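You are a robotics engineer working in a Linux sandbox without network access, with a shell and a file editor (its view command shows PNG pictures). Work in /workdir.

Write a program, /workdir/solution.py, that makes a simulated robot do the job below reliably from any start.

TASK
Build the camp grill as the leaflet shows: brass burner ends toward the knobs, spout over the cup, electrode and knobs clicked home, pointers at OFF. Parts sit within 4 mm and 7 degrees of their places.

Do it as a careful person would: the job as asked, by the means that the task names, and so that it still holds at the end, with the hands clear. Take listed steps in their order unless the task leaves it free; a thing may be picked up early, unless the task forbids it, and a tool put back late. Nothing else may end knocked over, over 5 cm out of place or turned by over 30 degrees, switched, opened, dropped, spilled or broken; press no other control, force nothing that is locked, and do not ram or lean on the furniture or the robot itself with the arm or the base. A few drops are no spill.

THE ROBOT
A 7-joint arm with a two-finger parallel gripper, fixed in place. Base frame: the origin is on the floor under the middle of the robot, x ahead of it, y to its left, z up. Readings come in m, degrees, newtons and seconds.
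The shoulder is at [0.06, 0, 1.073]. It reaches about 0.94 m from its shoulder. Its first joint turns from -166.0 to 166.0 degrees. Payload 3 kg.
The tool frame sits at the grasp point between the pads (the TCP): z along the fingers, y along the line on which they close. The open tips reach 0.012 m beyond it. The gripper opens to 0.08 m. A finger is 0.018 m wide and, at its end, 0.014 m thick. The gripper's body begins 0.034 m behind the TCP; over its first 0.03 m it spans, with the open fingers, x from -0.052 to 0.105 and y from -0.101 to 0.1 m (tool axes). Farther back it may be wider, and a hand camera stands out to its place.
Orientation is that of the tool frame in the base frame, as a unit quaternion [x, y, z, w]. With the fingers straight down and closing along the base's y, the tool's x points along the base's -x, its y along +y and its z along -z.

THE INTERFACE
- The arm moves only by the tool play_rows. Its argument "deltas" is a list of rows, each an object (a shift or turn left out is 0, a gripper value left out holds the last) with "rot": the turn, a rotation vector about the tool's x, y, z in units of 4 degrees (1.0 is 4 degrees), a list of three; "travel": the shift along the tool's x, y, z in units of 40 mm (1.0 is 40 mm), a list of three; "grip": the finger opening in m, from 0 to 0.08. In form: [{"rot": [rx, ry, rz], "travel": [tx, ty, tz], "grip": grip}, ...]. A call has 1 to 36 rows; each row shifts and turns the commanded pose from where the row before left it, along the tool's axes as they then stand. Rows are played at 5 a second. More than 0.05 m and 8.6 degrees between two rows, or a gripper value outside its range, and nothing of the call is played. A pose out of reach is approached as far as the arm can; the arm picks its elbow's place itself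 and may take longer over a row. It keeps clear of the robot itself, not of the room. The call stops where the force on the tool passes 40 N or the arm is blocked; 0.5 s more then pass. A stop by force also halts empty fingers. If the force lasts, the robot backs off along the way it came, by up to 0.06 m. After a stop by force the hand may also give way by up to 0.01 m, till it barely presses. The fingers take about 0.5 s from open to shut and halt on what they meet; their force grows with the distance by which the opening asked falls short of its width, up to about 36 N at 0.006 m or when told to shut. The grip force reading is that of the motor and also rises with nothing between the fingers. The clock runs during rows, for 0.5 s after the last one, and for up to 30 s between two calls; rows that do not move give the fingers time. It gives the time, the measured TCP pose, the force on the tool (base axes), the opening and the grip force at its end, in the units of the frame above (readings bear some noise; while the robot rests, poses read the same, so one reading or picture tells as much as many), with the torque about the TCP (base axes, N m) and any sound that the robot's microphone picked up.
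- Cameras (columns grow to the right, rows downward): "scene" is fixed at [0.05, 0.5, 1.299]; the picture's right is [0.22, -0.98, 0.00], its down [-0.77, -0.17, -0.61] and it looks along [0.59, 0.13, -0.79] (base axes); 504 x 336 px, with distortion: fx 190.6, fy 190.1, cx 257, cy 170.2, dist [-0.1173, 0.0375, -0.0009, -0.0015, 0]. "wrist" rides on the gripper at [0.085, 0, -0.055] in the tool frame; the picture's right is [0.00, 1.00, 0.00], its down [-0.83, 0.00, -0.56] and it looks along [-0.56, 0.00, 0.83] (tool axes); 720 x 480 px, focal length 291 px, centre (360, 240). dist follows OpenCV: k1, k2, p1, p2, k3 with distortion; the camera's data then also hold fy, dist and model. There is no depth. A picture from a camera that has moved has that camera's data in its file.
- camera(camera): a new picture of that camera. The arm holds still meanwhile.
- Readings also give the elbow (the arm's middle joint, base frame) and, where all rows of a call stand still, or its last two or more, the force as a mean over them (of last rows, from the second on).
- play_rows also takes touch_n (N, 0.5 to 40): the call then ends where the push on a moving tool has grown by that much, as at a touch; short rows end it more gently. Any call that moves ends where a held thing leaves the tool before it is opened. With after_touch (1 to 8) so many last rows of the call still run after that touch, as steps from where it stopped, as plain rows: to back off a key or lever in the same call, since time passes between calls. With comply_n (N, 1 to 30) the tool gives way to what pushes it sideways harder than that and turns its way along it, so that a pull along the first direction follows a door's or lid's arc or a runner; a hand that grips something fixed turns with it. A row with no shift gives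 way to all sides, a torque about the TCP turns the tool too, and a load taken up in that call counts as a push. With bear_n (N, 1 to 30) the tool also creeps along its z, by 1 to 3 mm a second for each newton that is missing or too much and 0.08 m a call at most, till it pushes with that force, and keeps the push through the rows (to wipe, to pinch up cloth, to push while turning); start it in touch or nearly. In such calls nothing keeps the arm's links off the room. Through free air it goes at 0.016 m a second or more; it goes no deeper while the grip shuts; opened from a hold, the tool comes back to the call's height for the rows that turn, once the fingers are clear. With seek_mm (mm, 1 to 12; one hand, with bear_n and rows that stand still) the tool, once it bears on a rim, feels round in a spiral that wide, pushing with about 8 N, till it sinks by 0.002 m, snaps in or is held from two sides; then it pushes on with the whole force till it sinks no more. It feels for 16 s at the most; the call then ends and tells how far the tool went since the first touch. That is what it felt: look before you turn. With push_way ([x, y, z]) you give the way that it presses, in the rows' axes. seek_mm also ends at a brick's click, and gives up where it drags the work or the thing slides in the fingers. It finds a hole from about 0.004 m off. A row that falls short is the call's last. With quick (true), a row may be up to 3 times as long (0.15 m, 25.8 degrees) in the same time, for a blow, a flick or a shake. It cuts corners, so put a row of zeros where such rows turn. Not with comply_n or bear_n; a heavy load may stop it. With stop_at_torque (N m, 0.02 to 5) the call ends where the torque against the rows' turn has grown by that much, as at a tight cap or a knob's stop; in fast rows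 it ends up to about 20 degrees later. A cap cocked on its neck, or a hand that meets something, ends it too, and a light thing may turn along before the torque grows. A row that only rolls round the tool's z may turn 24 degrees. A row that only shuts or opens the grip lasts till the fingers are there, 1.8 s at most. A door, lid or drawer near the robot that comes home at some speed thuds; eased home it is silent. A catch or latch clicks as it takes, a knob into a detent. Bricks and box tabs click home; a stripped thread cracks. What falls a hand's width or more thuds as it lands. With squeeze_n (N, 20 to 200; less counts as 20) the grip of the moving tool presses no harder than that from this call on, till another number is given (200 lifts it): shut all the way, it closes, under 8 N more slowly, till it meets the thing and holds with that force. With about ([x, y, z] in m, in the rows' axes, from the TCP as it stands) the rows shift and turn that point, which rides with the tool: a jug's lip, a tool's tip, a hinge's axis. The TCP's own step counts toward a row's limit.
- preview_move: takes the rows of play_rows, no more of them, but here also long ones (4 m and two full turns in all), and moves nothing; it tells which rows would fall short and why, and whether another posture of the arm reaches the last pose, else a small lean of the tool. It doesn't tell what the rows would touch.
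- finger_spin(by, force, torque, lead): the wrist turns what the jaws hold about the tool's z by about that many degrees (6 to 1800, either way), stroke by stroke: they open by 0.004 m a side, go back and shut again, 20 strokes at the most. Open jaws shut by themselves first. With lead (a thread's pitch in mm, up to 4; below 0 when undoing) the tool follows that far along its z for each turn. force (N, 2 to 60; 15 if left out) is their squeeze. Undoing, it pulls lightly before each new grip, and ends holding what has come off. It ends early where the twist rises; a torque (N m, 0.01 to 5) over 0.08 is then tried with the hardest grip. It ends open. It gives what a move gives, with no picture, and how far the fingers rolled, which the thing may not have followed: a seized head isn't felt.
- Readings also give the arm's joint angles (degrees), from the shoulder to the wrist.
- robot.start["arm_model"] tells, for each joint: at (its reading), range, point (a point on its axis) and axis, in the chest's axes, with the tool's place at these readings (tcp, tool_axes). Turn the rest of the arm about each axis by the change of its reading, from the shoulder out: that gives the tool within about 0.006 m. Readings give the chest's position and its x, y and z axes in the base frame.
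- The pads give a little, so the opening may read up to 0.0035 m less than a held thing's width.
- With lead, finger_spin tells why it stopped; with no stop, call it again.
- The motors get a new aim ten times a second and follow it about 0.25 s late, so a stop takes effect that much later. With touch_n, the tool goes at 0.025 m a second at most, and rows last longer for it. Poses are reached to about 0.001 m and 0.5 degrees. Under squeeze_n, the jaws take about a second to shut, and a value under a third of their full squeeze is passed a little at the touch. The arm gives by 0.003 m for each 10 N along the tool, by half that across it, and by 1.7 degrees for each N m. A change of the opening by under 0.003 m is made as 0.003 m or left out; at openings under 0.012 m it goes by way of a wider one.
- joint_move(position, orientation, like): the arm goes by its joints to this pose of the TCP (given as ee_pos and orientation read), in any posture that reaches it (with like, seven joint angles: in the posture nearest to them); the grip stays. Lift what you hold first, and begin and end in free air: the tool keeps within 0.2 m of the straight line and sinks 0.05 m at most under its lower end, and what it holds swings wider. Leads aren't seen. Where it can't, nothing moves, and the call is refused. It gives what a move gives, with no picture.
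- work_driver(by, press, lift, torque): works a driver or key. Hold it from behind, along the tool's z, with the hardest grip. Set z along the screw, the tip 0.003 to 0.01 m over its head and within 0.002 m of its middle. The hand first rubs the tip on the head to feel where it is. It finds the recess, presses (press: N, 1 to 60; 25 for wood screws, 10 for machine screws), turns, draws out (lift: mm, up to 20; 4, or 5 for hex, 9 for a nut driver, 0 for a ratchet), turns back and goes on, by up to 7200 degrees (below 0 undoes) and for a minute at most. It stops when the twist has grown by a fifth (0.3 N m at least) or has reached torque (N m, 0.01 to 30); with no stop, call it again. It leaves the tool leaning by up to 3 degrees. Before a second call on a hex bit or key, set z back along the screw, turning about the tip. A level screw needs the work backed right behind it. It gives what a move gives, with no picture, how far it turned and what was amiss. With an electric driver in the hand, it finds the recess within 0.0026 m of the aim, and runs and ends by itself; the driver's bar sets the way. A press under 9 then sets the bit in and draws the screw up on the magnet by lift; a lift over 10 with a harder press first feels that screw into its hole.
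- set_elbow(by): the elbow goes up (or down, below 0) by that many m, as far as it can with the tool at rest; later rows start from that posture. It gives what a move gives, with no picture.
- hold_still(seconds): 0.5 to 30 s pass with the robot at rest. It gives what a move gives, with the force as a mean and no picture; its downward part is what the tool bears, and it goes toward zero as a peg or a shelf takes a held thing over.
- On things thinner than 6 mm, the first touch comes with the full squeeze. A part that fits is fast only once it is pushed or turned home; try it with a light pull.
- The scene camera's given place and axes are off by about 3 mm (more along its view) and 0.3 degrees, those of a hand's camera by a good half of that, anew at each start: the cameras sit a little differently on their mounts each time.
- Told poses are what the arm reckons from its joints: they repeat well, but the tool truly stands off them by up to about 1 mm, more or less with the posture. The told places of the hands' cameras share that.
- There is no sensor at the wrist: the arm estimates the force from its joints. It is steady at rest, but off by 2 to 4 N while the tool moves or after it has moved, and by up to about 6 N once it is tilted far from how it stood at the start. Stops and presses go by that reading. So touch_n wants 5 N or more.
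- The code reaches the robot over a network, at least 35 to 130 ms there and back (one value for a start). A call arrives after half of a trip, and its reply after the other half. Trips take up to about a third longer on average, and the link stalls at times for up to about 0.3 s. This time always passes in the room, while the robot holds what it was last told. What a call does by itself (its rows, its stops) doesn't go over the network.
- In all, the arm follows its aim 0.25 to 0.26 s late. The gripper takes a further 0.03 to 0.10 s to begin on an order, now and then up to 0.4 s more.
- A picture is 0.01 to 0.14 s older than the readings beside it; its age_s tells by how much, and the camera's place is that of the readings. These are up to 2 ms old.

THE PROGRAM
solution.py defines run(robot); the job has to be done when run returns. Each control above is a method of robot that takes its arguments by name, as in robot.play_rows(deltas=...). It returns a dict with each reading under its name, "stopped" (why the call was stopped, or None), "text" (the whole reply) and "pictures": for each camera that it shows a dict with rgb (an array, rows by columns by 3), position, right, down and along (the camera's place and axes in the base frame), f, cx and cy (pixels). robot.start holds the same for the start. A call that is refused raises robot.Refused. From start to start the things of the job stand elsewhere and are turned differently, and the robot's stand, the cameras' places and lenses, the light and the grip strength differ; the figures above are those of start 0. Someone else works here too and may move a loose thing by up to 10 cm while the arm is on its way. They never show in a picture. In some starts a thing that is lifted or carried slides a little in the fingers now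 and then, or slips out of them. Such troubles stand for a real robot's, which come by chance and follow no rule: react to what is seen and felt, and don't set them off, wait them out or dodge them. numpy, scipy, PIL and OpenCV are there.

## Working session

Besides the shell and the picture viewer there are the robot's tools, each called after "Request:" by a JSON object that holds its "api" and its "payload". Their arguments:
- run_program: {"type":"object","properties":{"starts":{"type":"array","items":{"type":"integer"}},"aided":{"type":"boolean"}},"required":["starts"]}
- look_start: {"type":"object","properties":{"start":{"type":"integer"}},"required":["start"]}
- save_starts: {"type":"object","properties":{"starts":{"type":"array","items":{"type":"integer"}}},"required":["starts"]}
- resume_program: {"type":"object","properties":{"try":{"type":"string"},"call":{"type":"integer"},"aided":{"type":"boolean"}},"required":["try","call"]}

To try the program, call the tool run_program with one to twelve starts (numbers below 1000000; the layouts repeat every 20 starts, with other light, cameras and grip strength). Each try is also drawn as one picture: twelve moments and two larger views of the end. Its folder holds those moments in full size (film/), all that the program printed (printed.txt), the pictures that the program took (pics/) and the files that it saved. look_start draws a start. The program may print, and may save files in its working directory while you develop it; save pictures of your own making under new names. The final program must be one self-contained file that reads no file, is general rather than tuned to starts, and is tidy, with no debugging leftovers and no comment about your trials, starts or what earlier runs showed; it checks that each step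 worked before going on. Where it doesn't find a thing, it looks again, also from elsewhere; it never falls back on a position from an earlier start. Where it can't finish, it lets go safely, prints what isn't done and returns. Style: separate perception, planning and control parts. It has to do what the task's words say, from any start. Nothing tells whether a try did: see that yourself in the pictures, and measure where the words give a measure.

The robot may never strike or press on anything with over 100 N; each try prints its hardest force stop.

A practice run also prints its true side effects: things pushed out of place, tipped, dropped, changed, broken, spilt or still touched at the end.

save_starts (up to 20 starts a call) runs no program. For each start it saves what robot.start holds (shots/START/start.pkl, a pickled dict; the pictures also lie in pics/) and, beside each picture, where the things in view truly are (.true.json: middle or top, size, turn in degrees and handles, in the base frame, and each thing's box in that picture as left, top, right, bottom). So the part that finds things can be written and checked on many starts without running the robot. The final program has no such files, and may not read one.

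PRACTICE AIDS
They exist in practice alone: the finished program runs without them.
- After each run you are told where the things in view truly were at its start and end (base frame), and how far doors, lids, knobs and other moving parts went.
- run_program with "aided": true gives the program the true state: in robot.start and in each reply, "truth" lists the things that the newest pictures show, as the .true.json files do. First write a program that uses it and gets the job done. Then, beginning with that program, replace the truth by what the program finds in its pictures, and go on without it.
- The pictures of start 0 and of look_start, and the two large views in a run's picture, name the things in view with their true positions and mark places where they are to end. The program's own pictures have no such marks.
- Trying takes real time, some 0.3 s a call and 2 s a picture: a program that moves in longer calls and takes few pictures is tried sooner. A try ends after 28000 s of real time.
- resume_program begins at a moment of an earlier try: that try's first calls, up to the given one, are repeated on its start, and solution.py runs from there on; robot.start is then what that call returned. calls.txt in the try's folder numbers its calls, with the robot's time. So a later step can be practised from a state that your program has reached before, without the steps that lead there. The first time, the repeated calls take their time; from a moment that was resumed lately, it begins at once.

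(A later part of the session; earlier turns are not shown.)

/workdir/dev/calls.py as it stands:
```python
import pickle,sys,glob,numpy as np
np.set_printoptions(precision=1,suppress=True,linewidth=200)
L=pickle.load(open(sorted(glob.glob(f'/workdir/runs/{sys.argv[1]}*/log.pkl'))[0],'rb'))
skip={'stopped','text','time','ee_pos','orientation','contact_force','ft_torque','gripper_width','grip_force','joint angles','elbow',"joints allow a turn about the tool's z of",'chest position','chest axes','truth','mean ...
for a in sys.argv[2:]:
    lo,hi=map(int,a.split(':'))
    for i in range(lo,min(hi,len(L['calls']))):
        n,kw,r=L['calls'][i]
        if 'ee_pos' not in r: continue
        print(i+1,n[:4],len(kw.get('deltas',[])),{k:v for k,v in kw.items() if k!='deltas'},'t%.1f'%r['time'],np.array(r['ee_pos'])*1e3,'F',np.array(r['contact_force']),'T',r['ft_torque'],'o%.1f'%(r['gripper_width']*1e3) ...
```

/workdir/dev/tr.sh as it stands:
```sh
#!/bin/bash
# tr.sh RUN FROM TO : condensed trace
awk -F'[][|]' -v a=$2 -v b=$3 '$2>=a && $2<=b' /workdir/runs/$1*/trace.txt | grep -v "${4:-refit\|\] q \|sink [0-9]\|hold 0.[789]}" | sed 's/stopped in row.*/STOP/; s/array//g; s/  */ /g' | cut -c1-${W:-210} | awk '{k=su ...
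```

```bash
cd /workdir && W=200 dev/tr.sh 025_start5 70 180 | head -20; echo; W=200 dev/tr.sh 025_start11 220 420 | head -40; grep -n "40 N" runs/025_start14/calls.txt | head -3; python3 dev/calls.py 025_start14 0:400 | grep -i "40 N\|passed" | cut -c1-200
```

```text
[81|v17] >> cooking plate in place
[81|v17] seat cooking plate [-1.2 -0.4 0.4]
[81|v17] plan long wind guard ('0.2 o16.8 w2.8', ([ 0., 0., 61.]), 'h136', 'p12', None, ('firebox', 0, 0))
[86|v18] plan long wind guard ('0.3 o16.8 w2.8', ([ 0., 0., 61.]), 'h135', 'p12', None, ('firebox', 0, 0))
[97|v19] closed o2.3 F [0.5 0.7 2. ]
[102|v20] DROP long wind guard 0.31 [369.6 667.2 795.7]
[104|v20] >> let go on purpose: long wind guard
[104|v20] RECOVER let go on purpose: long wind guard None [370. 667.3 857.1] None
[120|v23] stray long wind guard [('0.79', ([349.5, 647.5, 754.8]), '-45 66'), ('0.69', ([526.3, 578. , 747.9]), '132 144'), ('0.45', ([530.9, 648.1, 740.3]), '122 88')] TRUE [([0.35, 0.648, 0.755], -4
[128|v25] plan long wind guard None
[128|v25] hindrance None
[128|v25] plan long wind guard None
[128|v25] >> the long wind guard can't be gripped where it lies
[128|v25] RECOVER the long wind guard can't be gripped where it lies None [337.6 678.8 838.8] None
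[152|v30] plan long wind guard None
[152|v30] hindrance None
[152|v30] plan long wind guard None
[152|v30] >> the long wind guard can't be gripped where it lies
[152|v30] RECOVER the long wind guard can't be gripped where it lies None [337.2 679. 838.4] None
[176|v35] plan long wind guard None

[222|v41] stray short wind guard [('0.91', ([647.3, 137.7, 759. ]), '-41 70'), ('0.60', ([549.7, 7.6, 779.3]), '135 30'), ('0.55', ([581.7, 39.9, 780.4]), '-46 151')] TRUE [([0.468, 0.377, 0.834], -45
[222|v41] plan short wind guard ('0.5 o16.8 w2.8', ([ 0., 0., 61.]), 'h135', 'p12', None, ('firebox', 0, 0))
[238|v43] closed o2.2 F [ 0. -0.7 0.2]
[251|v46] guide [ 0.1 0.7 0. 0.2 -0.2 -0. ] F [0.9 1.5 0.8] None
[253|v46] sink -5 err [-0.2 -0.2 0.5] [-0.3 0.2 -0.1] F [-0.5 -0.2 3. ] STOP
[253|v46] lower True short 0.5 clicks 0
[258|v47] >> short wind guard in place
[258|v47] seat short wind guard [ 0.4 -0.1 0.8]
[267|v49] plan short wind guard ('9.9 o75.4 w66.4', ([ 0. , 3.8, 35.9]), 'h-41', 'p7', None, ('firebox', None, 90))
[267|v49] hindrance None
[267|v49] plan short wind guard ('9.9 o75.4 w66.4', ([ 0. , 3.8, 35.9]), 'h-41', 'p7', None, ('firebox', None, 90))
[271|v50] plan short wind guard ('9.7 o80.4 w66.4', ([ 0. , 3.8, 35.9]), 'h-41', 'p7', None, ('firebox', None, 90))
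[279|v51] sink -4 err [ 0.2 -0.2 -1.1] [-0.5 0.3 -0.1] F [-0.7 -0.2 4.4] None
[282|v51] >> the fingers missed the short wind guard
[282|v51] RECOVER the fingers missed the short wind guard None [649.4 136.7 772.4] None
[306|v56] plan short wind guard None
[306|v56] hindrance None
[306|v56] plan short wind guard None
[306|v56] >> the short wind guard can't be gripped where it lies
[306|v56] RECOVER the short wind guard can't be gripped where it lies None [674. 173.4 842.1] None
[330|v61] plan short wind guard None
[330|v61] hindrance None
[330|v61] plan short wind guard None
[330|v61] >> the short wind guard can't be gripped where it lies
[330|v61] RECOVER the short wind guard can't be gripped where it lies None [673.9 173. 841.3] None
[354|v66] plan short wind guard None
[354|v66] hindrance None
[354|v66] plan short wind guard None
[354|v66] >> the short wind guard can't be gripped where it lies
[354|v66] RECOVER the short wind guard can't be gripped where it lies None [674.5 173.1 841.9] None
[378|v71] plan short wind guard None
[378|v71] hindrance None
[378|v71] plan short wind guard None
[378|v71] >> the short wind guard can't be gripped where it lies
[378|v71] RECOVER the short wind guard can't be gripped where it lies None [674.2 173.5 841.8] None
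[402|v76] plan short wind guard None
[402|v76] hindrance None
[402|v76] plan short wind guard None
[402|v76] >> the short wind guard can't be gripped where it lies
[402|v76] RECOVER the short wind guard can't be gripped where it lies None [674.3 174.1 841.9] None
50 play 1 {'squeeze_n': 200.0} t90.5 [ 83.8 587.1 768.7] F [ 1.  -1.5  1.4] T [0.08, 0.12, -0.04] o3.8 g 35.8 stopped in row 1: the force on the tool passed its limit at 40 N (the readings are from af
51 hold 0 {'seconds': 0.5} t91.6 [ 83.8 587.2 768.7] F [ 0.9 -1.5  1.7] T [-0.24, -0.18, -0.22] o3.8 g 36.1  {'stops so far': '1, the hardest at 40 N'}
52 play 17 {'touch_n': 14} t97.4 [121.  624.5 878.5] F [-0.4  0.6 -5.7] T [-0.3, 0.08, -0.02] o3.8 g 36.0  {'stops so far': '1, the hardest at 40 N'}
53 play 6 {} t99.2 [121.7 624.9 908.9] F [-0.2  0.  -6.4] T [-0.25, 0.15, -0.04] o3.8 g 35.5  {'stops so far': '1, the hardest at 40 N'}
54 hold 0 {'seconds': 0.5} t100.2 [121.5 625.  908.6] F [-0.3  0.1 -6.3] T [-0.27, 0.13, -0.04] o3.8 g 35.7  {'stops so far': '1, the hardest at 40 N'}
57 play 20 {} t105.1 [303.9 378.2 983.6] F [ 0.1  1.3 -5.5] T [-0.21, 0.14, -0.04] o3.8 g 36.4  {'stops so far': '1, the hardest at 40 N'}
58 hold 0 {'seconds': 0.5} t106.2 [303.8 378.4 983.6] F [ 0.1  1.3 -5.3] T [-0.22, 0.14, -0.02] o3.8 g 36.1  {'stops so far': '1, the hardest at 40 N'}
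60 play 7 {'touch_n': 7} t108.3 [304.1 378.2 971.3] F [ 1.   2.5 -5.2] T [-0.42, 0.26, -0.02] o3.8 g 36.1  {'stops so far': '1, the hardest at 40 N'}
61 play 7 {'touch_n': 7} t110.3 [303.8 378.1 964.3] F [ 1.2  3.  -5.4] T [-0.48, 0.29, -0.13] o3.8 g 35.7  {'stops so far': '1, the hardest at 40 N'}
62 play 18 {'touch_n': 14} t116.4 [268.2 338.7 840.3] F [-0.2 -0.7 -4.1] T [-0.27, 0.14, -0.07] o3.8 g 36.2  {'stops so far': '1, the hardest at 40 N'}
63 play 6 {'touch_n': 7} t118.0 [268.2 338.3 839.1] F [-0.1 -1.1 -3.8] T [-0.32, 0.05, 0.01] o3.8 g 35.8 stopped in row 5: the force on the tool changed by as much as was asked; the commanded pose now
64 play 1 {} t118.9 [268.2 338.7 838.4] F [-0.6 -0.3  0.3] T [-0.04, 0.04, 0.03] o9.8 g 0.0  {'stops so far': '1, the hardest at 40 N'}
65 play 8 {} t121.2 [267.3 338.1 898.2] F [ 0.2 -1.3 -2.3] T [-0.04, 0.08, 0.0] o9.8 g 0.1  {'stops so far': '1, the hardest at 40 N'}
66 play 1 {} t122.4 [267.4 338.2 898.2] F [ 0.3 -1.2 -2.2] T [-0.04, 0.07, 0.0] o80.1 g 0.0  {'stops so far': '1, the hardest at 40 N'}
67 hold 0 {'seconds': 0.5} t123.4 [267.4 338.2 898.2] F [ 0.1 -1.2 -2.1] T [-0.03, 0.06, 0.01] o80.1 g 0.1  {'stops so far': '1, the hardest at 40 N'}
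70 play 22 {} t128.9 [336.1 379.8 941.3] F [ 1.2 -0.5 -0.8] T [-0.01, 0.32, 0.0] o80.1 g 0.1  {'stops so far': '1, the hardest at 40 N'}
71 hold 0 {'seconds': 0.5} t129.9 [336.1 379.9 941.3] F [ 1.3 -0.5 -0.9] T [-0.02, 0.32, -0.01] o80.1 g 0.2  {'stops so far': '1, the hardest at 40 N'}
74 play 19 {} t134.7 [309.4 396.2 940.7] F [0.7 0.3 1.5] T [-0.17, 0.16, -0.08] o80.1 g 0.0  {'stops so far': '1, the hardest at 40 N'}
75 set_ 0 {'by': 0.25} t135.6 [309.5 396.2 940.7] F [0.8 0.4 1.6] T [-0.2, 0.16, -0.08] o80.1 g 0.0  {'out of reach, approached as far as the arm can': 'row 1', 'stops so far': '1, the hardest at 40 N
76 hold 0 {'seconds': 0.5} t136.6 [309.5 396.2 940.7] F [0.8 0.4 1.6] T [-0.2, 0.16, -0.08] o80.1 g 0.1  {'stops so far': '1, the hardest at 40 N'}
79 play 18 {} t141.2 [328.5 398.  941.4] F [-1.3 -0.2  0.2] T [-0.1, -0.07, -0.1] o80.1 g 0.0  {'stops so far': '1, the hardest at 40 N'}
80 set_ 0 {'by': 0.25} t142.0 [328.5 398.  941.5] F [-1.2 -0.1  0.2] T [-0.11, -0.06, -0.1] o80.1 g 0.1  {'out of reach, approached as far as the arm can': 'row 1', 'stops so far': '1, the hardest at 
81 hold 0 {'seconds': 0.5} t143.1 [328.5 398.  941.5] F [-1.2 -0.2  0.2] T [-0.11, -0.05, -0.1] o80.1 g 0.0  {'stops so far': '1, the hardest at 40 N'}
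84 play 19 {} t154.4 [175.6 701.4 903.8] F [ 1.5 -0.7 -0.9] T [-0.05, 0.15, 0.09] o80.1 g 0.0  {'stops so far': '1, the hardest at 40 N'}
85 set_ 0 {'by': 0.25} t155.7 [175.2 701.5 903.9] F [ 0.7 -0.7 -1.5] T [-0.01, 0.08, 0.02] o80.1 g 0.1  {'out of reach, approached as far as the arm can': 'row 1', 'stops so far': '1, the hardest at 4
86 hold 0 {'seconds': 0.5} t156.9 [175.3 701.5 903.9] F [ 0.8 -0.7 -1.4] T [0.0, 0.09, 0.01] o80.1 g 0.2  {'stops so far': '1, the hardest at 40 N'}
89 play 6 {} t159.6 [217.3 746.7 841.5] F [ 0.6 -0.2  0.1] T [-0.04, 0.11, -0.01] o80.1 g 0.1  {'stops so far': '1, the hardest at 40 N'}
90 hold 0 {'seconds': 0.5} t160.7 [217.2 746.8 842. ] F [ 0.7 -0.2  0.1] T [-0.04, 0.12, -0.01] o80.1 g 0.0  {'stops so far': '1, the hardest at 40 N'}
92 play 1 {} t163.3 [217.2 746.8 841.9] F [ 0.7 -0.1  0.1] T [-0.04, 0.12, -0.01] o16.4 g 0.2  {'stops so far': '1, the hardest at 40 N'}
93 play 7 {'touch_n': 7} t165.3 [218.1 747.6 820.1] F [ 0.3 -1.5  0.8] T [-0.06, 0.07, 0.06] o16.4 g 0.1  {'stops so far': '1, the hardest at 40 N'}
94 play 7 {'touch_n': 7} t167.3 [218.1 748.4 811.6] F [ 0.7 -0.7  1.5] T [-0.01, 0.14, -0.01] o16.4 g 0.0  {'stops so far': '1, the hardest at 40 N'}
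95 play 5 {'touch_n': 6} t168.8 [218.  748.2 805.6] F [ 0.6 -1.  -1.4] T [0.05, 0.29, 0.08] o16.4 g 0.0  {'stops so far': '1, the hardest at 40 N'}
96 play 1 {'touch_n': 6} t169.6 [218.6 747.7 805.8] F [ 1.  -0.8 -0.7] T [-0.06, 0.3, 0.15] o16.4 g 0.0  {'stops so far': '1, the hardest at 40 N'}
97 play 1 {'squeeze_n': 200.0} t170.6 [218.4 747.7 805.9] F [ 1.1 -1.1 -0.3] T [-0.1, 0.26, 0.27] o2.1 g 36.2  {'stops so far': '1, the hardest at 40 N'}
98 hold 0 {'seconds': 0.5} t171.7 [218.5 747.7 805.9] F [ 0.9 -1.  -0.3] T [-0.1, 0.26, 0.27] o2.1 g 35.6  {'stops so far': '1, the hardest at 40 N'}
99 play 6 {} t173.4 [218.5 747.5 836.4] F [ 1.9  0.1 -2.4] T [-0.12, 0.41, 0.09] o2.1 g 35.9  {'stops so far': '1, the hardest at 40 N'}
100 hold 0 {'seconds': 0.5} t174.5 [218.7 747.8 836.2] F [ 2.2 -0.3 -2.3] T [-0.04, 0.38, 0.07] o2.1 g 35.7  {'stops so far': '1, the hardest at 40 N'}
103 play 17 {} t178.8 [376.5 489.8 919.3] F [ 0.5  0.4 -1.5] T [-0.04, 0.09, 0.07] o2.1 g 36.4  {'stops so far': '1, the hardest at 40 N'}
104 play 1 {} t179.8 [376.2 489.7 919. ] F [ 0.7  0.2 -0.2] T [-0.07, 0.06, -0.04] o10.1 g 0.0  {'stops so far': '1, the hardest at 40 N'}
105 hold 0 {'seconds': 1} t181.4 [376.2 489.7 919. ] F [ 0.7  0.2 -0.4] T [-0.07, 0.06, -0.04] o10.1 g 0.1  {'stops so far': '1, the hardest at 40 N'}
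106 play 1 {} t182.2 [376.2 489.7 919. ] F [ 0.7  0.3 -0.4] T [-0.08, 0.06, -0.05] o14.3 g 0.0  {'stops so far': '1, the hardest at 40 N'}
107 play 8 {} t184.4 [376.1 489.2 979.7] F [ 0.4 -1.2 -1.9] T [0.0, 0.24, 0.01] o14.3 g 0.1  {'stops so far': '1, the hardest at 40 N'}
108 play 1 {} t185.6 [376.1 489.2 979.7] F [ 0.2 -1.2 -1.7] T [0.0, 0.22, 0.0] o80.1 g 0.1  {'stops so far': '1, the hardest at 40 N'}
110 play 15 {} t189.4 [388.  507.  902.6] F [-0.6 -0.3  0.5] T [-0.01, 0.04, -0.05] o80.1 g 0.1  {'stops so far': '1, the hardest at 40 N'}
111 hold 0 {'seconds': 0.5} t190.5 [387.8 507.2 902.5] F [-0.5 -0.3  0.5] T [-0.01, 0.05, -0.05] o80.1 g 0.0  {'stops so far': '1, the hardest at 40 N'}
114 play 11 {} t193.6 [395.2 484.  902. ] F [0.3 0.  0.1] T [-0.09, -0.02, 0.03] o80.1 g 0.1  {'stops so far': '1, the hardest at 40 N'}
115 hold 0 {'seconds': 0.5} t194.7 [395.2 484.1 901.9] F [0.3 0.  0. ] T [-0.08, -0.01, 0.04] o80.1 g 0.1  {'stops so far': '1, the hardest at 40 N'}
118 play 36 {} t202.8 [364.  503.4 902.9] F [0.4 0.  2.6] T [0.0, 0.07, -0.16] o80.1 g 0.1  {'stops so far': '1, the hardest at 40 N'}
119 play 2 {} t203.8 [362.9 503.8 902.5] F [-0.1 -0.5  0.2] T [-0.1, 0.13, -0.1] o80.1 g 0.1  {'stops so far': '1, the hardest at 40 N'}
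120 hold 0 {'seconds': 0.5} t204.8 [362.9 503.9 902.5] F [-0.1 -0.5  0.2] T [-0.11, 0.11, -0.11] o80.1 g 0.0  {'stops so far': '1, the hardest at 40 N'}
123 play 6 {} t227.3 [335.7 444.6 961. ] F [ 2.7 -0.8  0. ] T [-0.04, 0.42, 0.03] o80.1 g 0.2  {'stops so far': '1, the hardest at 40 N'}
124 hold 0 {'seconds': 0.5} t228.4 [335.7 444.6 960.9] F [ 2.8 -0.7  0.1] T [-0.06, 0.43, 0.04] o80.1 g 0.0  {'stops so far': '1, the hardest at 40 N'}
127 play 6 {} t231.0 [375.7 487.7 896.1] F [ 0.9 -1.  -0.8] T [0.1, 0.17, 0.03] o80.1 g 0.2  {'stops so far': '1, the hardest at 40 N'}
128 hold 0 {'seconds': 0.5} t232.1 [375.7 487.7 896.4] F [ 0.8 -1.  -0.7] T [0.09, 0.16, 0.02] o80.1 g 0.1  {'stops so far': '1, the hardest at 40 N'}
130 play 1 {} t234.2 [375.7 487.7 896.4] F [ 0.9 -1.  -0.7] T [0.09, 0.16, 0.02] o16.4 g 0.0  {'stops so far': '1, the hardest at 40 N'}
131 play 7 {'touch_n': 7} t236.2 [375.8 490.  876.6] F [ 1.8 -1.2 -1. ] T [0.07, 0.29, 0.06] o16.4 g 0.1  {'stops so far': '1, the hardest at 40 N'}
132 play 7 {'touch_n': 7} t238.2 [375.1 488.8 867.8] F [ 0.5 -1.2  1.8] T [0.03, 0.16, -0.04] o16.4 g 0.0  {'stops so far': '1, the hardest at 40 N'}
133 play 5 {'touch_n': 6} t239.7 [374.9 488.6 862.4] F [ 0.6 -1.2  1. ] T [0.0, 0.23, 0.03] o16.4 g 0.0  {'stops so far': '1, the hardest at 40 N'}
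134 play 1 {'touch_n': 6} t240.5 [375.6 489.7 861.5] F [ 0.9 -1.9 -0.7] T [0.08, 0.17, 0.06] o16.4 g 0.0  {'stops so far': '1, the hardest at 40 N'}
135 play 1 {'squeeze_n': 200.0} t241.5 [376.  489.3 861.7] F [ 0.6 -1.6  0.2] T [0.02, 0.13, -0.03] o2.1 g 36.6  {'stops so far': '1, the hardest at 40 N'}
136 hold 0 {'seconds': 0.5} t242.6 [376.  489.4 861.7] F [ 0.6 -1.5  0.3] T [0.01, 0.12, -0.04] o2.1 g 36.1  {'stops so far': '1, the hardest at 40 N'}
137 play 6 {} t244.3 [376.6 489.7 891.6] F [-0.5 -2.2 -1.5] T [0.13, -0.04, -0.01] o2.1 g 35.6  {'stops so far': '1, the hardest at 40 N'}
138 hold 0 {'seconds': 0.5} t245.4 [376.5 489.8 891.3] F [-0.6 -2.  -1.6] T [0.12, -0.04, -0.01] o2.1 g 35.7  {'stops so far': '1, the hardest at 40 N'}
141 play 6 {} t247.5 [375.3 489.9 920.2] F [ 1.2 -0.1 -1.2] T [-0.09, 0.19, -0.1] o2.1 g 35.9  {'stops so far': '1, the hardest at 40 N'}
142 hold 0 {'seconds': 0.5} t248.6 [375.3 490.  920. ] F [ 1.3  0.  -1.2] T [-0.1, 0.2, -0.1] o2.1 g 35.7  {'stops so far': '1, the hardest at 40 N'}
144 play 7 {'touch_n': 7} t250.9 [376.1 489.4 900.2] F [1.2 0.4 0.4] T [-0.14, 0.19, 0.18] o2.1 g 36.0  {'stops so far': '1, the hardest at 40 N'}
145 play 7 {'touch_n': 7} t252.9 [375.9 489.5 892.9] F [-0.1 -1.5  0.8] T [0.08, -0.05, 0.04] o2.1 g 36.2  {'stops so far': '1, the hardest at 40 N'}
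146 hold 0 {'seconds': 0.5} t254.0 [375.9 489.5 893. ] F [-0.1 -1.4  0.8] T [0.08, -0.04, 0.04] o2.1 g 35.5  {'stops so far': '1, the hardest at 40 N'}
148 play 23 {'touch_n': 12} t259.7 [375.7 489.4 868.1] F [ 4.1 -1.9 -0.3] T [0.04, 0.12, 0.08] o2.1 g 36.0  {'stops so far': '1, the hardest at 40 N'}
149 play 4 {'touch_n': 7} t261.1 [375.3 489.2 864.2] F [ 4.8 -2.3  0.8] T [-0.07, 0.18, 0.25] o2.1 g 36.0  {'stops so far': '1, the hardest at 40 N'}
150 play 7 {'touch_n': 7} t262.8 [375.6 489.9 861.7] F [ 1.  -1.5  1.6] T [-0.09, 0.1, 0.08] o2.1 g 36.0 stopped in row 5: the force on the tool changed by as much as was asked; the commanded pose now
151 play 1 {} t263.8 [375.  490.1 861.6] F [ 1.  -0.7  1.4] T [-0.14, 0.25, 0.06] o8.4 g 0.0  {'stops so far': '1, the hardest at 40 N'}
152 play 8 {} t266.0 [374.6 489.7 921.8] F [ 2.  -0.6 -1.9] T [0.01, 0.37, 0.09] o8.4 g 0.1  {'stops so far': '1, the hardest at 40 N'}
153 play 1 {} t267.2 [374.7 489.6 921.7] F [ 1.2 -1.3 -0.1] T [-0.01, 0.14, 0.02] o80.1 g 0.1  {'stops so far': '1, the hardest at 40 N'}
154 hold 0 {'seconds': 0.5} t268.2 [374.7 489.6 921.7] F [ 1.3 -1.4 -0.1] T [0.0, 0.15, 0.03] o80.1 g 0.0  {'stops so far': '1, the hardest at 40 N'}
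< truncated lines 137-200 >
...est at 40 N'}
249 play 5 {'touch_n': 6} t434.4 [344.4 280.3 871.6] F [ 3.  -4.4  0. ] T [0.06, 0.25, 0.27] o79.8 g 0.0  {'stops so far': '1, the hardest at 40 N'}
250 play 1 {'touch_n': 6} t435.2 [344.6 281.4 871.7] F [ 2.1 -3.5 -1.2] T [0.15, 0.24, 0.29] o79.8 g 0.1  {'stops so far': '1, the hardest at 40 N'}
251 play 1 {'squeeze_n': 200.0} t436.4 [345.6 281.6 873.8] F [ 5.4 -3.6  4.5] T [0.45, 0.81, 0.39] o2.4 g 36.2  {'stops so far': '1, the hardest at 40 N'}
252 hold 0 {'seconds': 0.5} t437.4 [345.4 281.6 873.7] F [ 4.8 -3.6  4.7] T [0.47, 0.84, 0.41] o2.4 g 36.1  {'stops so far': '1, the hardest at 40 N'}
253 play 6 {} t439.2 [344.3 282.  900.9] F [ 1.5 -3.1 -2.9] T [0.07, 0.18, 0.23] o1.8 g 36.4  {'stops so far': '1, the hardest at 40 N'}
254 hold 0 {'seconds': 0.5} t440.3 [344.5 282.  900.8] F [ 1.5 -3.  -2.8] T [0.05, 0.19, 0.22] o1.8 g 36.1  {'stops so far': '1, the hardest at 40 N'}
257 play 12 {} t443.6 [409.8 333.8 947.6] F [-0.4 -3.4  0.4] T [0.16, 0.06, 0.1] o1.8 g 36.3  {'stops so far': '1, the hardest at 40 N'}
258 hold 0 {'seconds': 0.5} t444.7 [409.8 333.9 947.4] F [-0.5 -2.   1.6] T [0.1, -0.05, 0.02] o1.8 g 36.5  {'stops so far': '1, the hardest at 40 N'}
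261 play 4 {} t447.4 [405.9 336.6 947.1] F [-0.4 -2.5  0.6] T [0.06, 0.01, -0.02] o1.8 g 35.7  {'stops so far': '1, the hardest at 40 N'}
262 play 9 {'touch_n': 7} t449.8 [406.1 336.9 903.3] F [-0.5 -1.8  1. ] T [0.09, -0.01, -0.11] o1.8 g 35.8  {'stops so far': '1, the hardest at 40 N'}
263 play 7 {'touch_n': 7} t451.8 [405.9 336.9 896. ] F [ 0.6 -1.5  0.9] T [-0.02, 0.25, -0.08] o1.8 g 36.3  {'stops so far': '1, the hardest at 40 N'}
264 hold 0 {'seconds': 0.5} t452.9 [405.8 336.9 896. ] F [ 0.7 -1.4  0.8] T [-0.02, 0.26, -0.06] o1.8 g 35.9  {'stops so far': '1, the hardest at 40 N'}
266 play 21 {'touch_n': 12} t458.0 [406.7 336.7 873.5] F [1.8 0.7 1.3] T [0.0, 0.08, -0.02] o1.8 g 35.7  {'stops so far': '1, the hardest at 40 N'}
267 play 5 {'touch_n': 7} t459.6 [405.7 336.5 870.7] F [3.7 2.4 2.5] T [0.07, -0.23, 0.05] o1.8 g 36.1  {'stops so far': '1, the hardest at 40 N'}
268 play 7 {'touch_n': 7} t460.8 [405.  335.8 869.2] F [ 1.  -1.2  2.3] T [-0.02, 0.09, -0.02] o1.8 g 35.9 stopped in row 3: the force on the tool changed by as much as was asked; the commanded pose n
269 play 1 {} t461.8 [404.8 334.8 869.6] F [ 0.6 -1.1  1.4] T [-0.04, 0.27, 0.09] o7.7 g 0.1  {'stops so far': '1, the hardest at 40 N'}
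270 play 8 {} t464.0 [404.6 334.9 929.4] F [ 0.7 -1.9 -1. ] T [0.02, -0.01, 0.02] o7.7 g 0.0  {'stops so far': '1, the hardest at 40 N'}
271 play 1 {} t465.2 [404.6 335.  929.3] F [ 0.7 -1.8 -1.2] T [0.01, 0.0, 0.02] o80.1 g 0.0  {'stops so far': '1, the hardest at 40 N'}
272 hold 0 {'seconds': 0.5} t466.3 [404.6 335.  929.3] F [ 0.7 -1.8 -1.2] T [0.0, 0.0, 0.02] o80.1 g 0.1  {'stops so far': '1, the hardest at 40 N'}
274 play 1 {} t467.3 [404.6 335.  929.3] F [ 0.7 -1.8 -1.1] T [0.01, 0.0, 0.02] o80.1 g 0.0  {'stops so far': '1, the hardest at 40 N'}
275 play 8 {} t469.6 [404.4 335.2 989.7] F [-0.2 -1.8 -0.1] T [0.0, 0.01, 0.06] o80.1 g 0.1  {'stops so far': '1, the hardest at 40 N'}
276 play 1 {} t470.3 [404.5 335.3 989.6] F [-0.1 -1.9 -0.2] T [0.02, 0.02, 0.07] o80.1 g 0.1  {'stops so far': '1, the hardest at 40 N'}
278 play 5 {} t472.1 [417.8 346.7 979.6] F [-0.2 -1.2  0.9] T [-0.04, -0.02, -0.07] o80.1 g 0.0  {'stops so far': '1, the hardest at 40 N'}
279 hold 0 {'seconds': 0.5} t473.2 [417.7 346.8 979.6] F [-0.2 -1.2  0.8] T [-0.05, -0.03, -0.07] o80.1 g 0.1  {'stops so far': '1, the hardest at 40 N'}
282 play 20 {} t478.1 [420.6 323.5 979.3] F [ 0.6 -0.7  0. ] T [-0.12, 0.29, 0.08] o80.1 g 0.1  {'stops so far': '1, the hardest at 40 N'}
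283 hold 0 {'seconds': 0.5} t479.2 [420.6 323.6 979.3] F [ 0.7 -0.7  0. ] T [-0.12, 0.29, 0.07] o80.1 g 0.1  {'stops so far': '1, the hardest at 40 N'}
286 play 36 {} t487.3 [394.2 349.9 979.8] F [ 1.2 -1.1  0.4] T [-0.04, 0.15, -0.18] o80.1 g 0.1  {'stops so far': '1, the hardest at 40 N'}
287 play 2 {} t488.2 [394.3 350.7 979.3] F [ 0.3 -0.6  0.8] T [-0.16, -0.01, -0.03] o80.1 g 0.1  {'stops so far': '1, the hardest at 40 N'}
288 hold 0 {'seconds': 0.5} t489.3 [394.4 350.7 979.4] F [ 0.3 -0.7  0.8] T [-0.16, -0.02, -0.02] o80.1 g 0.1  {'stops so far': '1, the hardest at 40 N'}
291 play 25 {} t500.1 [615.  264.2 906.5] F [-0.5 -0.2  1.7] T [-0.16, -0.08, -0.06] o80.1 g 0.1  {'stops so far': '1, the hardest at 40 N'}
292 hold 0 {'seconds': 0.5} t501.2 [615.2 264.2 906.2] F [-0.5 -0.2  1.2] T [-0.21, -0.05, -0.09] o80.1 g 0.1  {'stops so far': '1, the hardest at 40 N'}
295 play 6 {} t503.9 [658.2 306.1 839.3] F [-0.6 -0.6  0.7] T [-0.01, -0.09, -0.01] o80.1 g 0.1  {'stops so far': '1, the hardest at 40 N'}
296 hold 0 {'seconds': 0.5} t504.9 [658.2 306.4 839.7] F [-0.1 -0.2  1.3] T [-0.05, -0.01, -0.06] o80.1 g 0.1  {'stops so far': '1, the hardest at 40 N'}
298 play 1 {} t506.9 [658.2 306.4 839.7] F [-0.4 -0.4  1.4] T [-0.02, -0.03, -0.05] o17.1 g 0.0  {'stops so far': '1, the hardest at 40 N'}
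299 play 7 {'touch_n': 7} t508.9 [658.1 306.4 820.5] F [-0.7 -1.6  2.5] T [0.0, -0.12, 0.0] o17.1 g 0.1  {'stops so far': '1, the hardest at 40 N'}
300 play 7 {'touch_n': 7} t510.9 [658.4 306.6 810.8] F [-0.3 -0.1  1.1] T [-0.13, 0.0, 0.01] o17.1 g 0.0  {'stops so far': '1, the hardest at 40 N'}
301 play 5 {'touch_n': 6} t512.4 [658.1 305.9 805.6] F [ 0.2 -1.4  2.1] T [-0.01, 0.0, -0.06] o17.1 g 0.1  {'stops so far': '1, the hardest at 40 N'}
302 play 1 {'touch_n': 6} t513.2 [658.1 305.9 805.1] F [-0.3 -0.2  0.6] T [-0.1, -0.01, -0.03] o17.1 g 0.1  {'stops so far': '1, the hardest at 40 N'}
303 play 1 {'squeeze_n': 200.0} t514.2 [658.2 305.9 805.3] F [-0.5  0.2  0.3] T [-0.16, 0.0, -0.01] o2.1 g 36.0  {'stops so far': '1, the hardest at 40 N'}
304 hold 0 {'seconds': 0.5} t515.3 [658.2 305.9 805.3] F [-0.5  0.3  0.3] T [-0.16, -0.03, -0.03] o2.1 g 36.2  {'stops so far': '1, the hardest at 40 N'}
305 play 6 {} t517.0 [658.  306.4 835.2] F [ 0.  -0.5 -0.1] T [-0.03, 0.02, -0.08] o2.1 g 36.2  {'stops so far': '1, the hardest at 40 N'}
306 hold 0 {'seconds': 0.5} t518.1 [658.  306.2 834.9] F [-0.2 -0.4  0.1] T [-0.09, 0.0, -0.08] o2.1 g 36.5  {'stops so far': '1, the hardest at 40 N'}
309 play 32 {} t525.4 [214.7 505.5 946.4] F [ 0.  -3.   0.8] T [0.17, 0.08, 0.04] o2.1 g 36.0  {'stops so far': '1, the hardest at 40 N'}
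310 play 1 {} t526.4 [214.8 505.6 946.5] F [ 1.5 -2.5  1.1] T [0.02, 0.24, -0.01] o10.1 g 0.1  {'stops so far': '1, the hardest at 40 N'}
311 hold 0 {'seconds': 1} t528.0 [214.8 505.6 946.4] F [ 1.5 -2.7  1. ] T [0.04, 0.24, 0.0] o10.1 g 0.0  {'stops so far': '1, the hardest at 40 N'}
312 play 1 {} t529.3 [214.8 505.6 946.4] F [ 1.5 -2.6  1.1] T [0.01, 0.23, 0.01] o14.0 g 0.1  {'stops so far': '1, the hardest at 40 N'}
313 play 8 {} t531.5 [ 215.1  505.4 1007.3] F [ 0.5 -1.   0.2] T [-0.02, 0.0, -0.07] o14.0 g 0.1  {'stops so far': '1, the hardest at 40 N'}
314 play 1 {} t532.7 [ 215.1  505.5 1006.2] F [ 0.7 -1.3  1.8] T [-0.04, 0.11, -0.02] o80.1 g 0.0  {'stops so far': '1, the hardest at 40 N'}
316 play 8 {} t535.1 [220.7 524.6 902.8] F [-0.3  0.1  1.7] T [-0.1, 0.07, -0.11] o80.1 g 0.1  {'stops so far': '1, the hardest at 40 N'}
317 hold 0 {'seconds': 0.5} t536.2 [220.7 524.6 902.9] F [-0.2  0.   1.7] T [-0.1, 0.07, -0.13] o80.1 g 0.1  {'stops so far': '1, the hardest at 40 N'}
320 play 20 {} t541.1 [233.8 505.  902.3] F [-0.5  0.2  0.1] T [-0.16, 0.05, 0.05] o80.1 g 0.0  {'stops so far': '1, the hardest at 40 N'}
321 hold 0 {'seconds': 0.5} t542.2 [233.8 505.  902.2] F [-0.5  0.1  0.2] T [-0.15, 0.04, 0.05] o80.1 g 0.0  {'stops so far': '1, the hardest at 40 N'}
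324 play 36 {} t550.3 [199.1 516.  902.2] F [ 1.1 -0.9  0.3] T [0.09, 0.22, -0.06] o80.1 g 0.1  {'stops so far': '1, the hardest at 40 N'}
325 play 2 {} t551.3 [198.2 516.3 902.4] F [ 2.1 -1.1  2.7] T [-0.1, 0.24, -0.22] o80.1 g 0.1  {'stops so far': '1, the hardest at 40 N'}
326 set_ 0 {'by': 0.25} t552.2 [198.1 516.3 902.3] F [ 2.1 -1.   2.6] T [-0.09, 0.22, -0.21] o80.1 g 0.1  {'out of reach, approached as far as the arm can': 'row 1', 'stops so far': '1, the hardest at
327 hold 0 {'seconds': 0.5} t553.3 [198.1 516.3 902.3] F [ 2.1 -1.   2.5] T [-0.1, 0.23, -0.22] o80.1 g 0.1  {'stops so far': '1, the hardest at 40 N'}
330 play 17 {} t571.9 [246.2 521.6 908.9] F [ 0.1 -0.2  0.3] T [0.01, 0.0, -0.11] o80.1 g 0.0  {'stops so far': '1, the hardest at 40 N'}
331 hold 0 {'seconds': 0.5} t573.0 [246.1 521.7 908.9] F [ 0.1 -0.2  0.4] T [0.02, 0.0, -0.12] o80.1 g 0.0  {'stops so far': '1, the hardest at 40 N'}
334 play 13 {} t576.5 [196.6 537.8 908.8] F [ 0.  -1.4  1.3] T [0.01, 0.07, -0.08] o80.1 g 0.0  {'stops so far': '1, the hardest at 40 N'}
335 set_ 0 {'by': 0.25} t577.4 [196.6 537.8 908.8] F [ 0.  -1.6  1.3] T [0.01, 0.06, -0.07] o80.1 g 0.0  {'out of reach, approached as far as the arm can': 'row 1', 'stops so far': '1, the hardest at 
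336 hold 0 {'seconds': 0.5} t578.4 [196.6 537.8 908.8] F [ 0.  -1.5  1.4] T [0.01, 0.05, -0.07] o80.1 g 0.1  {'stops so far': '1, the hardest at 40 N'}
339 play 18 {} t583.2 [439.  574.6 847.6] F [ 1.  -1.  -0.1] T [0.04, 0.21, -0.05] o80.1 g 0.1  {'stops so far': '1, the hardest at 40 N'}
340 hold 0 {'seconds': 0.5} t584.3 [438.8 574.4 847.1] F [ 0.2 -0.9 -0.2] T [0.03, 0.12, -0.08] o80.1 g 0.0  {'stops so far': '1, the hardest at 40 N'}
343 play 13 {} t587.8 [394.5 601.9 846.8] F [1.  0.6 1.1] T [-0.06, 0.05, -0.21] o80.1 g 0.2  {'stops so far': '1, the hardest at 40 N'}
344 hold 0 {'seconds': 0.5} t588.9 [394.6 601.8 846.6] F [1.1 0.6 1.1] T [-0.05, 0.06, -0.2] o80.1 g 0.1  {'stops so far': '1, the hardest at 40 N'}
347 play 20 {} t594.2 [ 45.5 500.5 846.2] F [0.2 0.6 0.6] T [-0.09, -0.04, -0.05] o80.1 g 0.0  {'stops so far': '1, the hardest at 40 N'}
348 hold 0 {'seconds': 0.5} t595.2 [ 45.5 500.4 846.1] F [0.1 0.3 0.5] T [-0.07, -0.06, -0.06] o80.1 g 0.0  {'stops so far': '1, the hardest at 40 N'}
351 play 13 {} t598.8 [ -7.  497.9 846.1] F [0.3 0.4 0.7] T [-0.04, 0.13, -0.14] o80.1 g 0.0  {'stops so far': '1, the hardest at 40 N'}
352 set_ 0 {'by': 0.25} t599.7 [ -6.9 498.  846. ] F [0.2 0.2 0.7] T [-0.02, 0.12, -0.14] o80.1 g 0.0  {'out of reach, approached as far as the arm can': 'row 1', 'stops so far': '1, the hardest at 40
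353 hold 0 {'seconds': 0.5} t600.7 [ -6.9 498.  846. ] F [0.4 0.2 0.7] T [-0.03, 0.14, -0.14] o80.1 g 0.0  {'stops so far': '1, the hardest at 40 N'}
356 play 16 {} t606.9 [258.6 464.2 961.6] F [-0.5 -2.8  0.4] T [0.08, 0.04, 0.05] o80.1 g 0.1  {'stops so far': '1, the hardest at 40 N'}
357 hold 0 {'seconds': 0.5} t608.0 [258.4 464.2 961.5] F [-0.5 -2.7  0.4] T [0.06, 0.04, 0.04] o80.1 g 0.0  {'stops so far': '1, the hardest at 40 N'}
360 play 6 {} t610.8 [214.2 504.4 896.7] F [ 2.3 -0.4  0.8] T [-0.11, 0.25, -0.11] o80.1 g 0.1  {'stops so far': '1, the hardest at 40 N'}
361 hold 0 {'seconds': 0.5} t611.9 [214.1 504.4 896.7] F [ 2.4 -0.4  0.9] T [-0.13, 0.24, -0.09] o80.1 g 0.1  {'stops so far': '1, the hardest at 40 N'}
363 play 1 {} t613.9 [214.1 504.4 896.8] F [ 2.4 -0.4  0.9] T [-0.13, 0.26, -0.08] o16.4 g 0.0  {'stops so far': '1, the hardest at 40 N'}
364 play 7 {'touch_n': 7} t615.9 [213.6 505.8 876.6] F [ 0.3 -1.6  3.6] T [-0.1, 0.11, 0.03] o16.4 g 0.0  {'stops so far': '1, the hardest at 40 N'}
365 play 7 {'touch_n': 7} t617.9 [214.5 505.  867.4] F [ 0.  -1.2  1.6] T [-0.08, 0.12, 0.0] o16.4 g 0.0  {'stops so far': '1, the hardest at 40 N'}
366 play 5 {'touch_n': 6} t619.5 [213.1 505.2 862.6] F [ 1.1 -1.4  1.4] T [-0.2, 0.22, 0.04] o16.4 g 0.0  {'stops so far': '1, the hardest at 40 N'}
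367 play 1 {'touch_n': 6} t620.2 [213.7 505.1 861.8] F [ 0.8 -1.8  1.5] T [0.06, 0.16, 0.14] o16.4 g 0.1  {'stops so far': '1, the hardest at 40 N'}
368 play 1 {'squeeze_n': 200.0} t621.2 [214.  505.  861.8] F [ 0.  -3.7  1.9] T [0.16, -0.03, 0.07] o2.1 g 35.6  {'stops so far': '1, the hardest at 40 N'}
369 hold 0 {'seconds': 0.5} t622.3 [214.  505.1 861.8] F [-0.1 -3.7  1.8] T [0.17, -0.03, 0.07] o2.1 g 36.3  {'stops so far': '1, the hardest at 40 N'}
370 play 6 {} t624.1 [214.  504.8 892. ] F [-0.2 -2.  -1.1] T [0.13, -0.12, 0.07] o2.1 g 35.9  {'stops so far': '1, the hardest at 40 N'}
371 hold 0 {'seconds': 0.5} t625.1 [213.8 504.8 891.5] F [-0.1 -2.2 -1.2] T [0.15, -0.12, 0.07] o2.1 g 35.9  {'stops so far': '1, the hardest at 40 N'}
374 play 6 {} t627.2 [215.  505.4 946.4] F [ 1.2 -2.8  0.2] T [0.0, 0.16, 0.02] o2.1 g 36.4  {'stops so far': '1, the hardest at 40 N'}
375 hold 0 {'seconds': 0.5} t628.3 [215.1 505.4 946.4] F [ 1.1 -2.8  0.2] T [0.0, 0.15, 0.01] o2.1 g 36.3  {'stops so far': '1, the hardest at 40 N'}
377 play 10 {'touch_n': 7} t631.3 [214.1 505.5 901.6] F [ 0.4 -1.5  1.6] T [-0.13, 0.06, 0.08] o2.1 g 36.9  {'stops so far': '1, the hardest at 40 N'}
378 play 7 {'touch_n': 7} t633.3 [214.4 505.2 892.5] F [ 1.3 -0.8  1. ] T [-0.14, 0.22, 0.03] o2.1 g 35.9  {'stops so far': '1, the hardest at 40 N'}
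379 hold 0 {'seconds': 0.5} t634.4 [214.4 505.1 892.6] F [ 1.2 -0.9  1. ] T [-0.14, 0.21, 0.04] o2.1 g 36.2  {'stops so far': '1, the hardest at 40 N'}
381 play 22 {'touch_n': 12} t639.9 [213.8 505.2 869.4] F [-1.8 -2.3  1.7] T [-0.03, -0.04, 0.02] o2.1 g 35.8  {'stops so far': '1, the hardest at 40 N'}
382 play 5 {'touch_n': 7} t641.5 [214.9 505.3 863.9] F [ 0.9 -2.2  2.5] T [0.06, 0.16, -0.03] o2.1 g 36.0  {'stops so far': '1, the hardest at 40 N'}
383 play 7 {'touch_n': 7} t643.4 [214.6 505.3 862.1] F [ 1.9 -2.4  3.6] T [-0.13, 0.31, 0.13] o2.1 g 36.6 stopped in row 7: the force on the tool changed by as much as was asked; the commanded pose no
384 play 1 {} t644.4 [214.6 505.2 862. ] F [ 1.3 -2.5  2.2] T [-0.04, 0.17, 0.13] o8.4 g 0.1  {'stops so far': '1, the hardest at 40 N'}
385 play 8 {} t646.7 [214.6 504.9 921.8] F [ 0.  -1.8  0.3] T [-0.02, 0.05, 0.05] o8.4 g 0.0  {'stops so far': '1, the hardest at 40 N'}
386 play 1 {} t647.8 [214.7 504.9 921.7] F [ 0.1 -1.7  0.4] T [-0.05, 0.07, 0.05] o80.1 g 0.0  {'stops so far': '1, the hardest at 40 N'}
387 hold 0 {'seconds': 0.5} t648.9 [214.7 504.9 921.7] F [ 0.  -1.7  0.4] T [-0.05, 0.07, 0.06] o80.1 g 0.1  {'stops so far': '1, the hardest at 40 N'}
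390 play 12 {} t652.4 [333.2 381.5 941. ] F [-1.3 -0.6  0.2] T [0.0, 0.07, 0.02] o80.1 g 0.0  {'stops so far': '1, the hardest at 40 N'}
391 hold 0 {'seconds': 0.5} t653.5 [333.1 381.6 940.9] F [-1.5 -0.5  0.2] T [-0.01, 0.05, 0.04] o80.1 g 0.1  {'stops so far': '1, the hardest at 40 N'}
394 play 19 {} t658.2 [307.2 399.2 941.8] F [ 0.8 -0.2  1.4] T [-0.1, 0.01, -0.13] o80.1 g 0.0  {'stops so far': '1, the hardest at 40 N'}
395 hold 0 {'seconds': 0.5} t659.3 [307.4 399.1 941.7] F [ 0.8 -0.3  1.4] T [-0.1, 0.02, -0.14] o80.1 g 0.0  {'stops so far': '1, the hardest at 40 N'}
398 play 18 {} t663.8 [327.  400.7 941.4] F [-0.6 -0.8  0.7] T [0.01, -0.02, -0.12] o80.1 g 0.1  {'stops so far': '1, the hardest at 40 N'}
399 hold 0 {'seconds': 0.5} t664.9 [327.  400.7 941.4] F [-0.7 -0.8  0.7] T [0.01, -0.02, -0.11] o80.1 g 0.0  {'stops so far': '1, the hardest at 40 N'}
```

```bash
cd /workdir/dev && sed -i "s/skip={'stopped',/skip={'stops so far','out of reach, approached as far as the arm can','stopped',/; s/if k not in skip}/if k not in skip and not k.startswith('stopped')}/" calls.py && python3 calls.py 025_start14 45:50 | cut -c1-260; python3 ov.py 025_start5 2 0.8 - 24 25 && cp ../tmp/a.png ../tmp/b.png && python3 ov.py 025_start11 4 0.6 - 50 51 55 56 && python3 -c "
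import cv2,numpy as np
a=cv2.imread('../tmp/b.png');b=cv2.imread('../tmp/a.png');w=max(a.shape[1],b.shape[1])
cv2.imwrite('../tmp/a.png',np.vstack([np.pad(x,((0,0),(0,w-x.shape[1]),(0,0))) for x in (a,b)]))"
```

```text
46 play 1 {} t83.7 [ 83.2 587.5 804.9] F [ 2.  -1.7  1.2] T [0.09, 0.38, 0.0] o18.5 g 0.1  
47 play 7 {'touch_n': 7} t85.7 [ 83.1 587.7 783.6] F [ 0.8 -1.7  0.4] T [0.05, 0.19, 0.02] o18.5 g 0.1  
48 play 7 {'touch_n': 7} t87.7 [ 84.2 587.8 775.9] F [ 0.8 -0.7  2. ] T [-0.03, 0.14, 0.07] o18.5 g 0.2  
49 play 7 {'touch_n': 6} t89.7 [ 84.  587.1 768.2] F [ 1.2 -2.2  3.6] T [0.06, 0.17, -0.04] o18.5 g 0.0  
50 play 1 {'squeeze_n': 200.0} t90.5 [ 83.8 587.1 768.7] F [ 1.  -1.5  1.4] T [0.08, 0.12, -0.04] o3.8 g 35.8 stopped in row 1: the force on the tool passed its limit at 40 N (the readings are from after the stop); the c 
```

View /workdir/tmp/a.png

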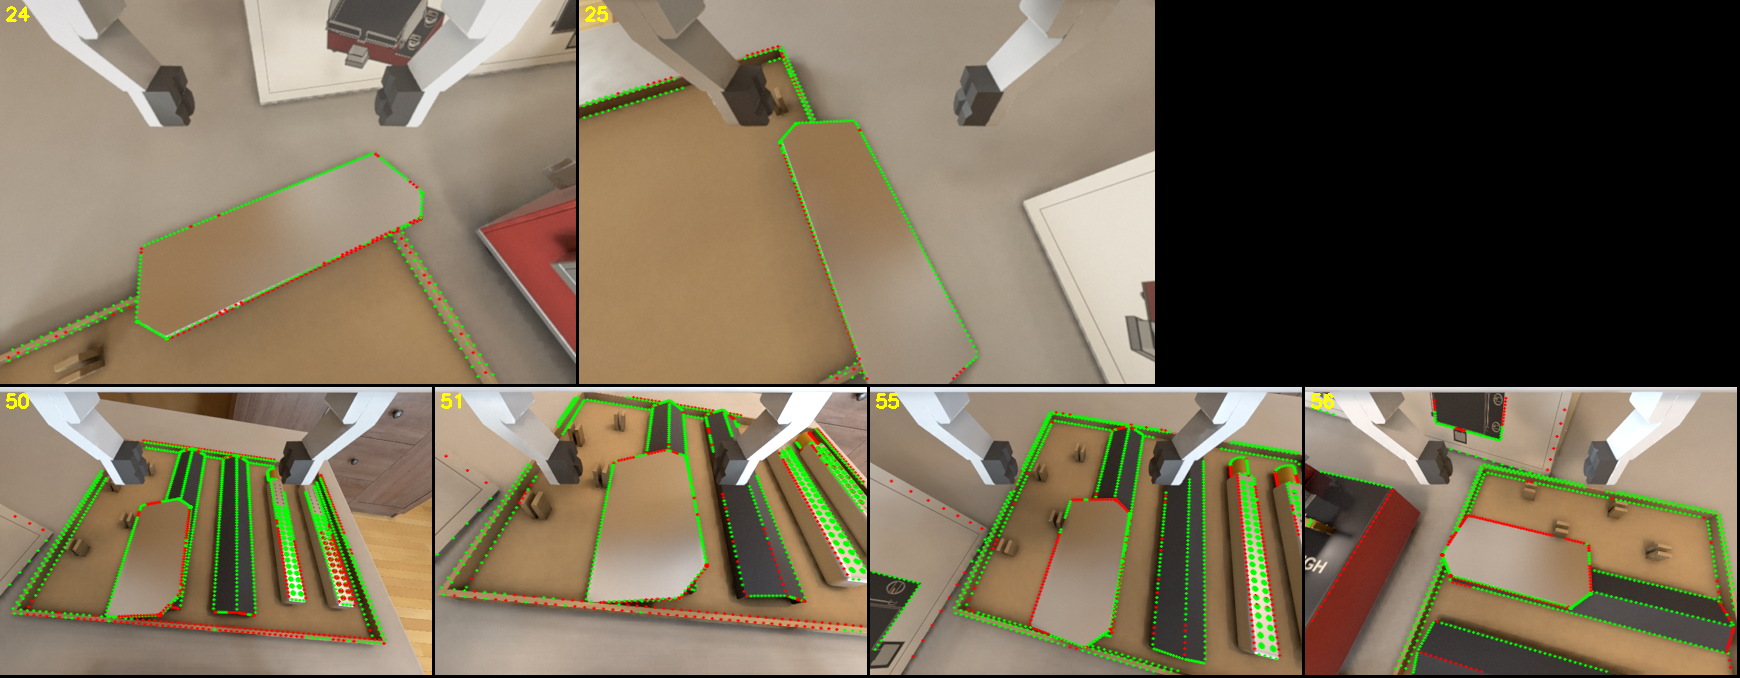

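```bash
cd /workdir && cat dev/slips.py; python3 dev/slips.py 009 010 011 012 013 014 015 016 017 018 019 020 021 022 024 025 2>&1 | cut -c1-200 | tail -40
```

```text
import pickle,sys,glob,numpy as np
np.set_printoptions(precision=0,suppress=True,linewidth=200)
for f in sorted(sum([glob.glob(f'/workdir/runs/{a}*/log.pkl') for a in sys.argv[1:]],[])):
    L=pickle.load(open(f,'rb')); C=[(i,c) for i,c in enumerate(L['calls']) if 'ee_pos' in c[2]]; g=None; n=0
    for i,(name,kw,r) in C:
        if 'squeeze_n' in kw: g=(i,r); n+=1
        if 'left the tool' in str(r['stopped']) and g:
            print(f.split('/')[-2],'grip#',n,'call',i+1,'w%.0f'%(g[1]['gripper_width']*1e3),'dt %.1f'%(r['time']-g[1]['time']),'moved',(np.array(r['ee_pos'])-g[1]['ee_pos'])*1e3,'at',np.array(r['ee_pos'])*1e3,r.get('heard'))
    print('   ',f.split('/')[-2],'grips',n)
    010_start2 grips 0
    010_start6 grips 0
    010_start9 grips 0
    011_start12 grips 0
    012_start12 grips 4
013_start12 grip# 2 call 93 w20 dt 5.7 moved [-7. 16. 90.] at [473. 115. 850.] None
    013_start12 grips 2
014_start17 grip# 1 call 56 w12 dt 8.3 moved [209. -60.  91.] at [243. 407. 865.] None
    014_start17 grips 1
    014_start6 grips 7
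    015_start6 grips 5
016_start6 grip# 10 call 412 w4 dt 7.0 moved [ 88. -41. 107.] at [282. 504. 877.] None
016_start6 grip# 11 call 449 w4 dt 6.7 moved [ 47. -26. 101.] at [284. 531. 872.] None
016_start6 grip# 14 call 681 w4 dt 56.7 moved [  43. -137.  167.] at [ 517.   98. 1006.] None
    016_start6 grips 14
    017_start6 grips 1
    018_start6 grips 6
    019_start6 grips 3
    020_start0 grips 1
    020_start1 grips 16
020_start12 grip# 7 call 308 w11 dt 14.2 moved [ 540. -266.  106.] at [455. 320. 881.] None
    020_start12 grips 8
    020_start4 grips 0
    021_start0 grips 6
021_start10 grip# 15 call 703 w4 dt 11.1 moved [ 37.  34. 150.] at [233. 586. 931.] None
    021_start10 grips 16
    021_start2 grips 0
    021_start4 grips 14
    022_start0 grips 15
    022_start10 grips 15
    022_start2 grips 15
022_start9 grip# 7 call 412 w40 dt 3.1 moved [ 0.  1. 30.] at [658.  94. 788.] None
022_start9 grip# 12 call 593 w4 dt 7.2 moved [ 30.  43. 111.] at [122. 598. 881.] None
    022_start9 grips 16
    024_start1 grips 2
    024_start3 grips 4
    025_start11 grips 6
    025_start14 grips 8
    025_start3 grips 9
    025_start5 grips 2
```

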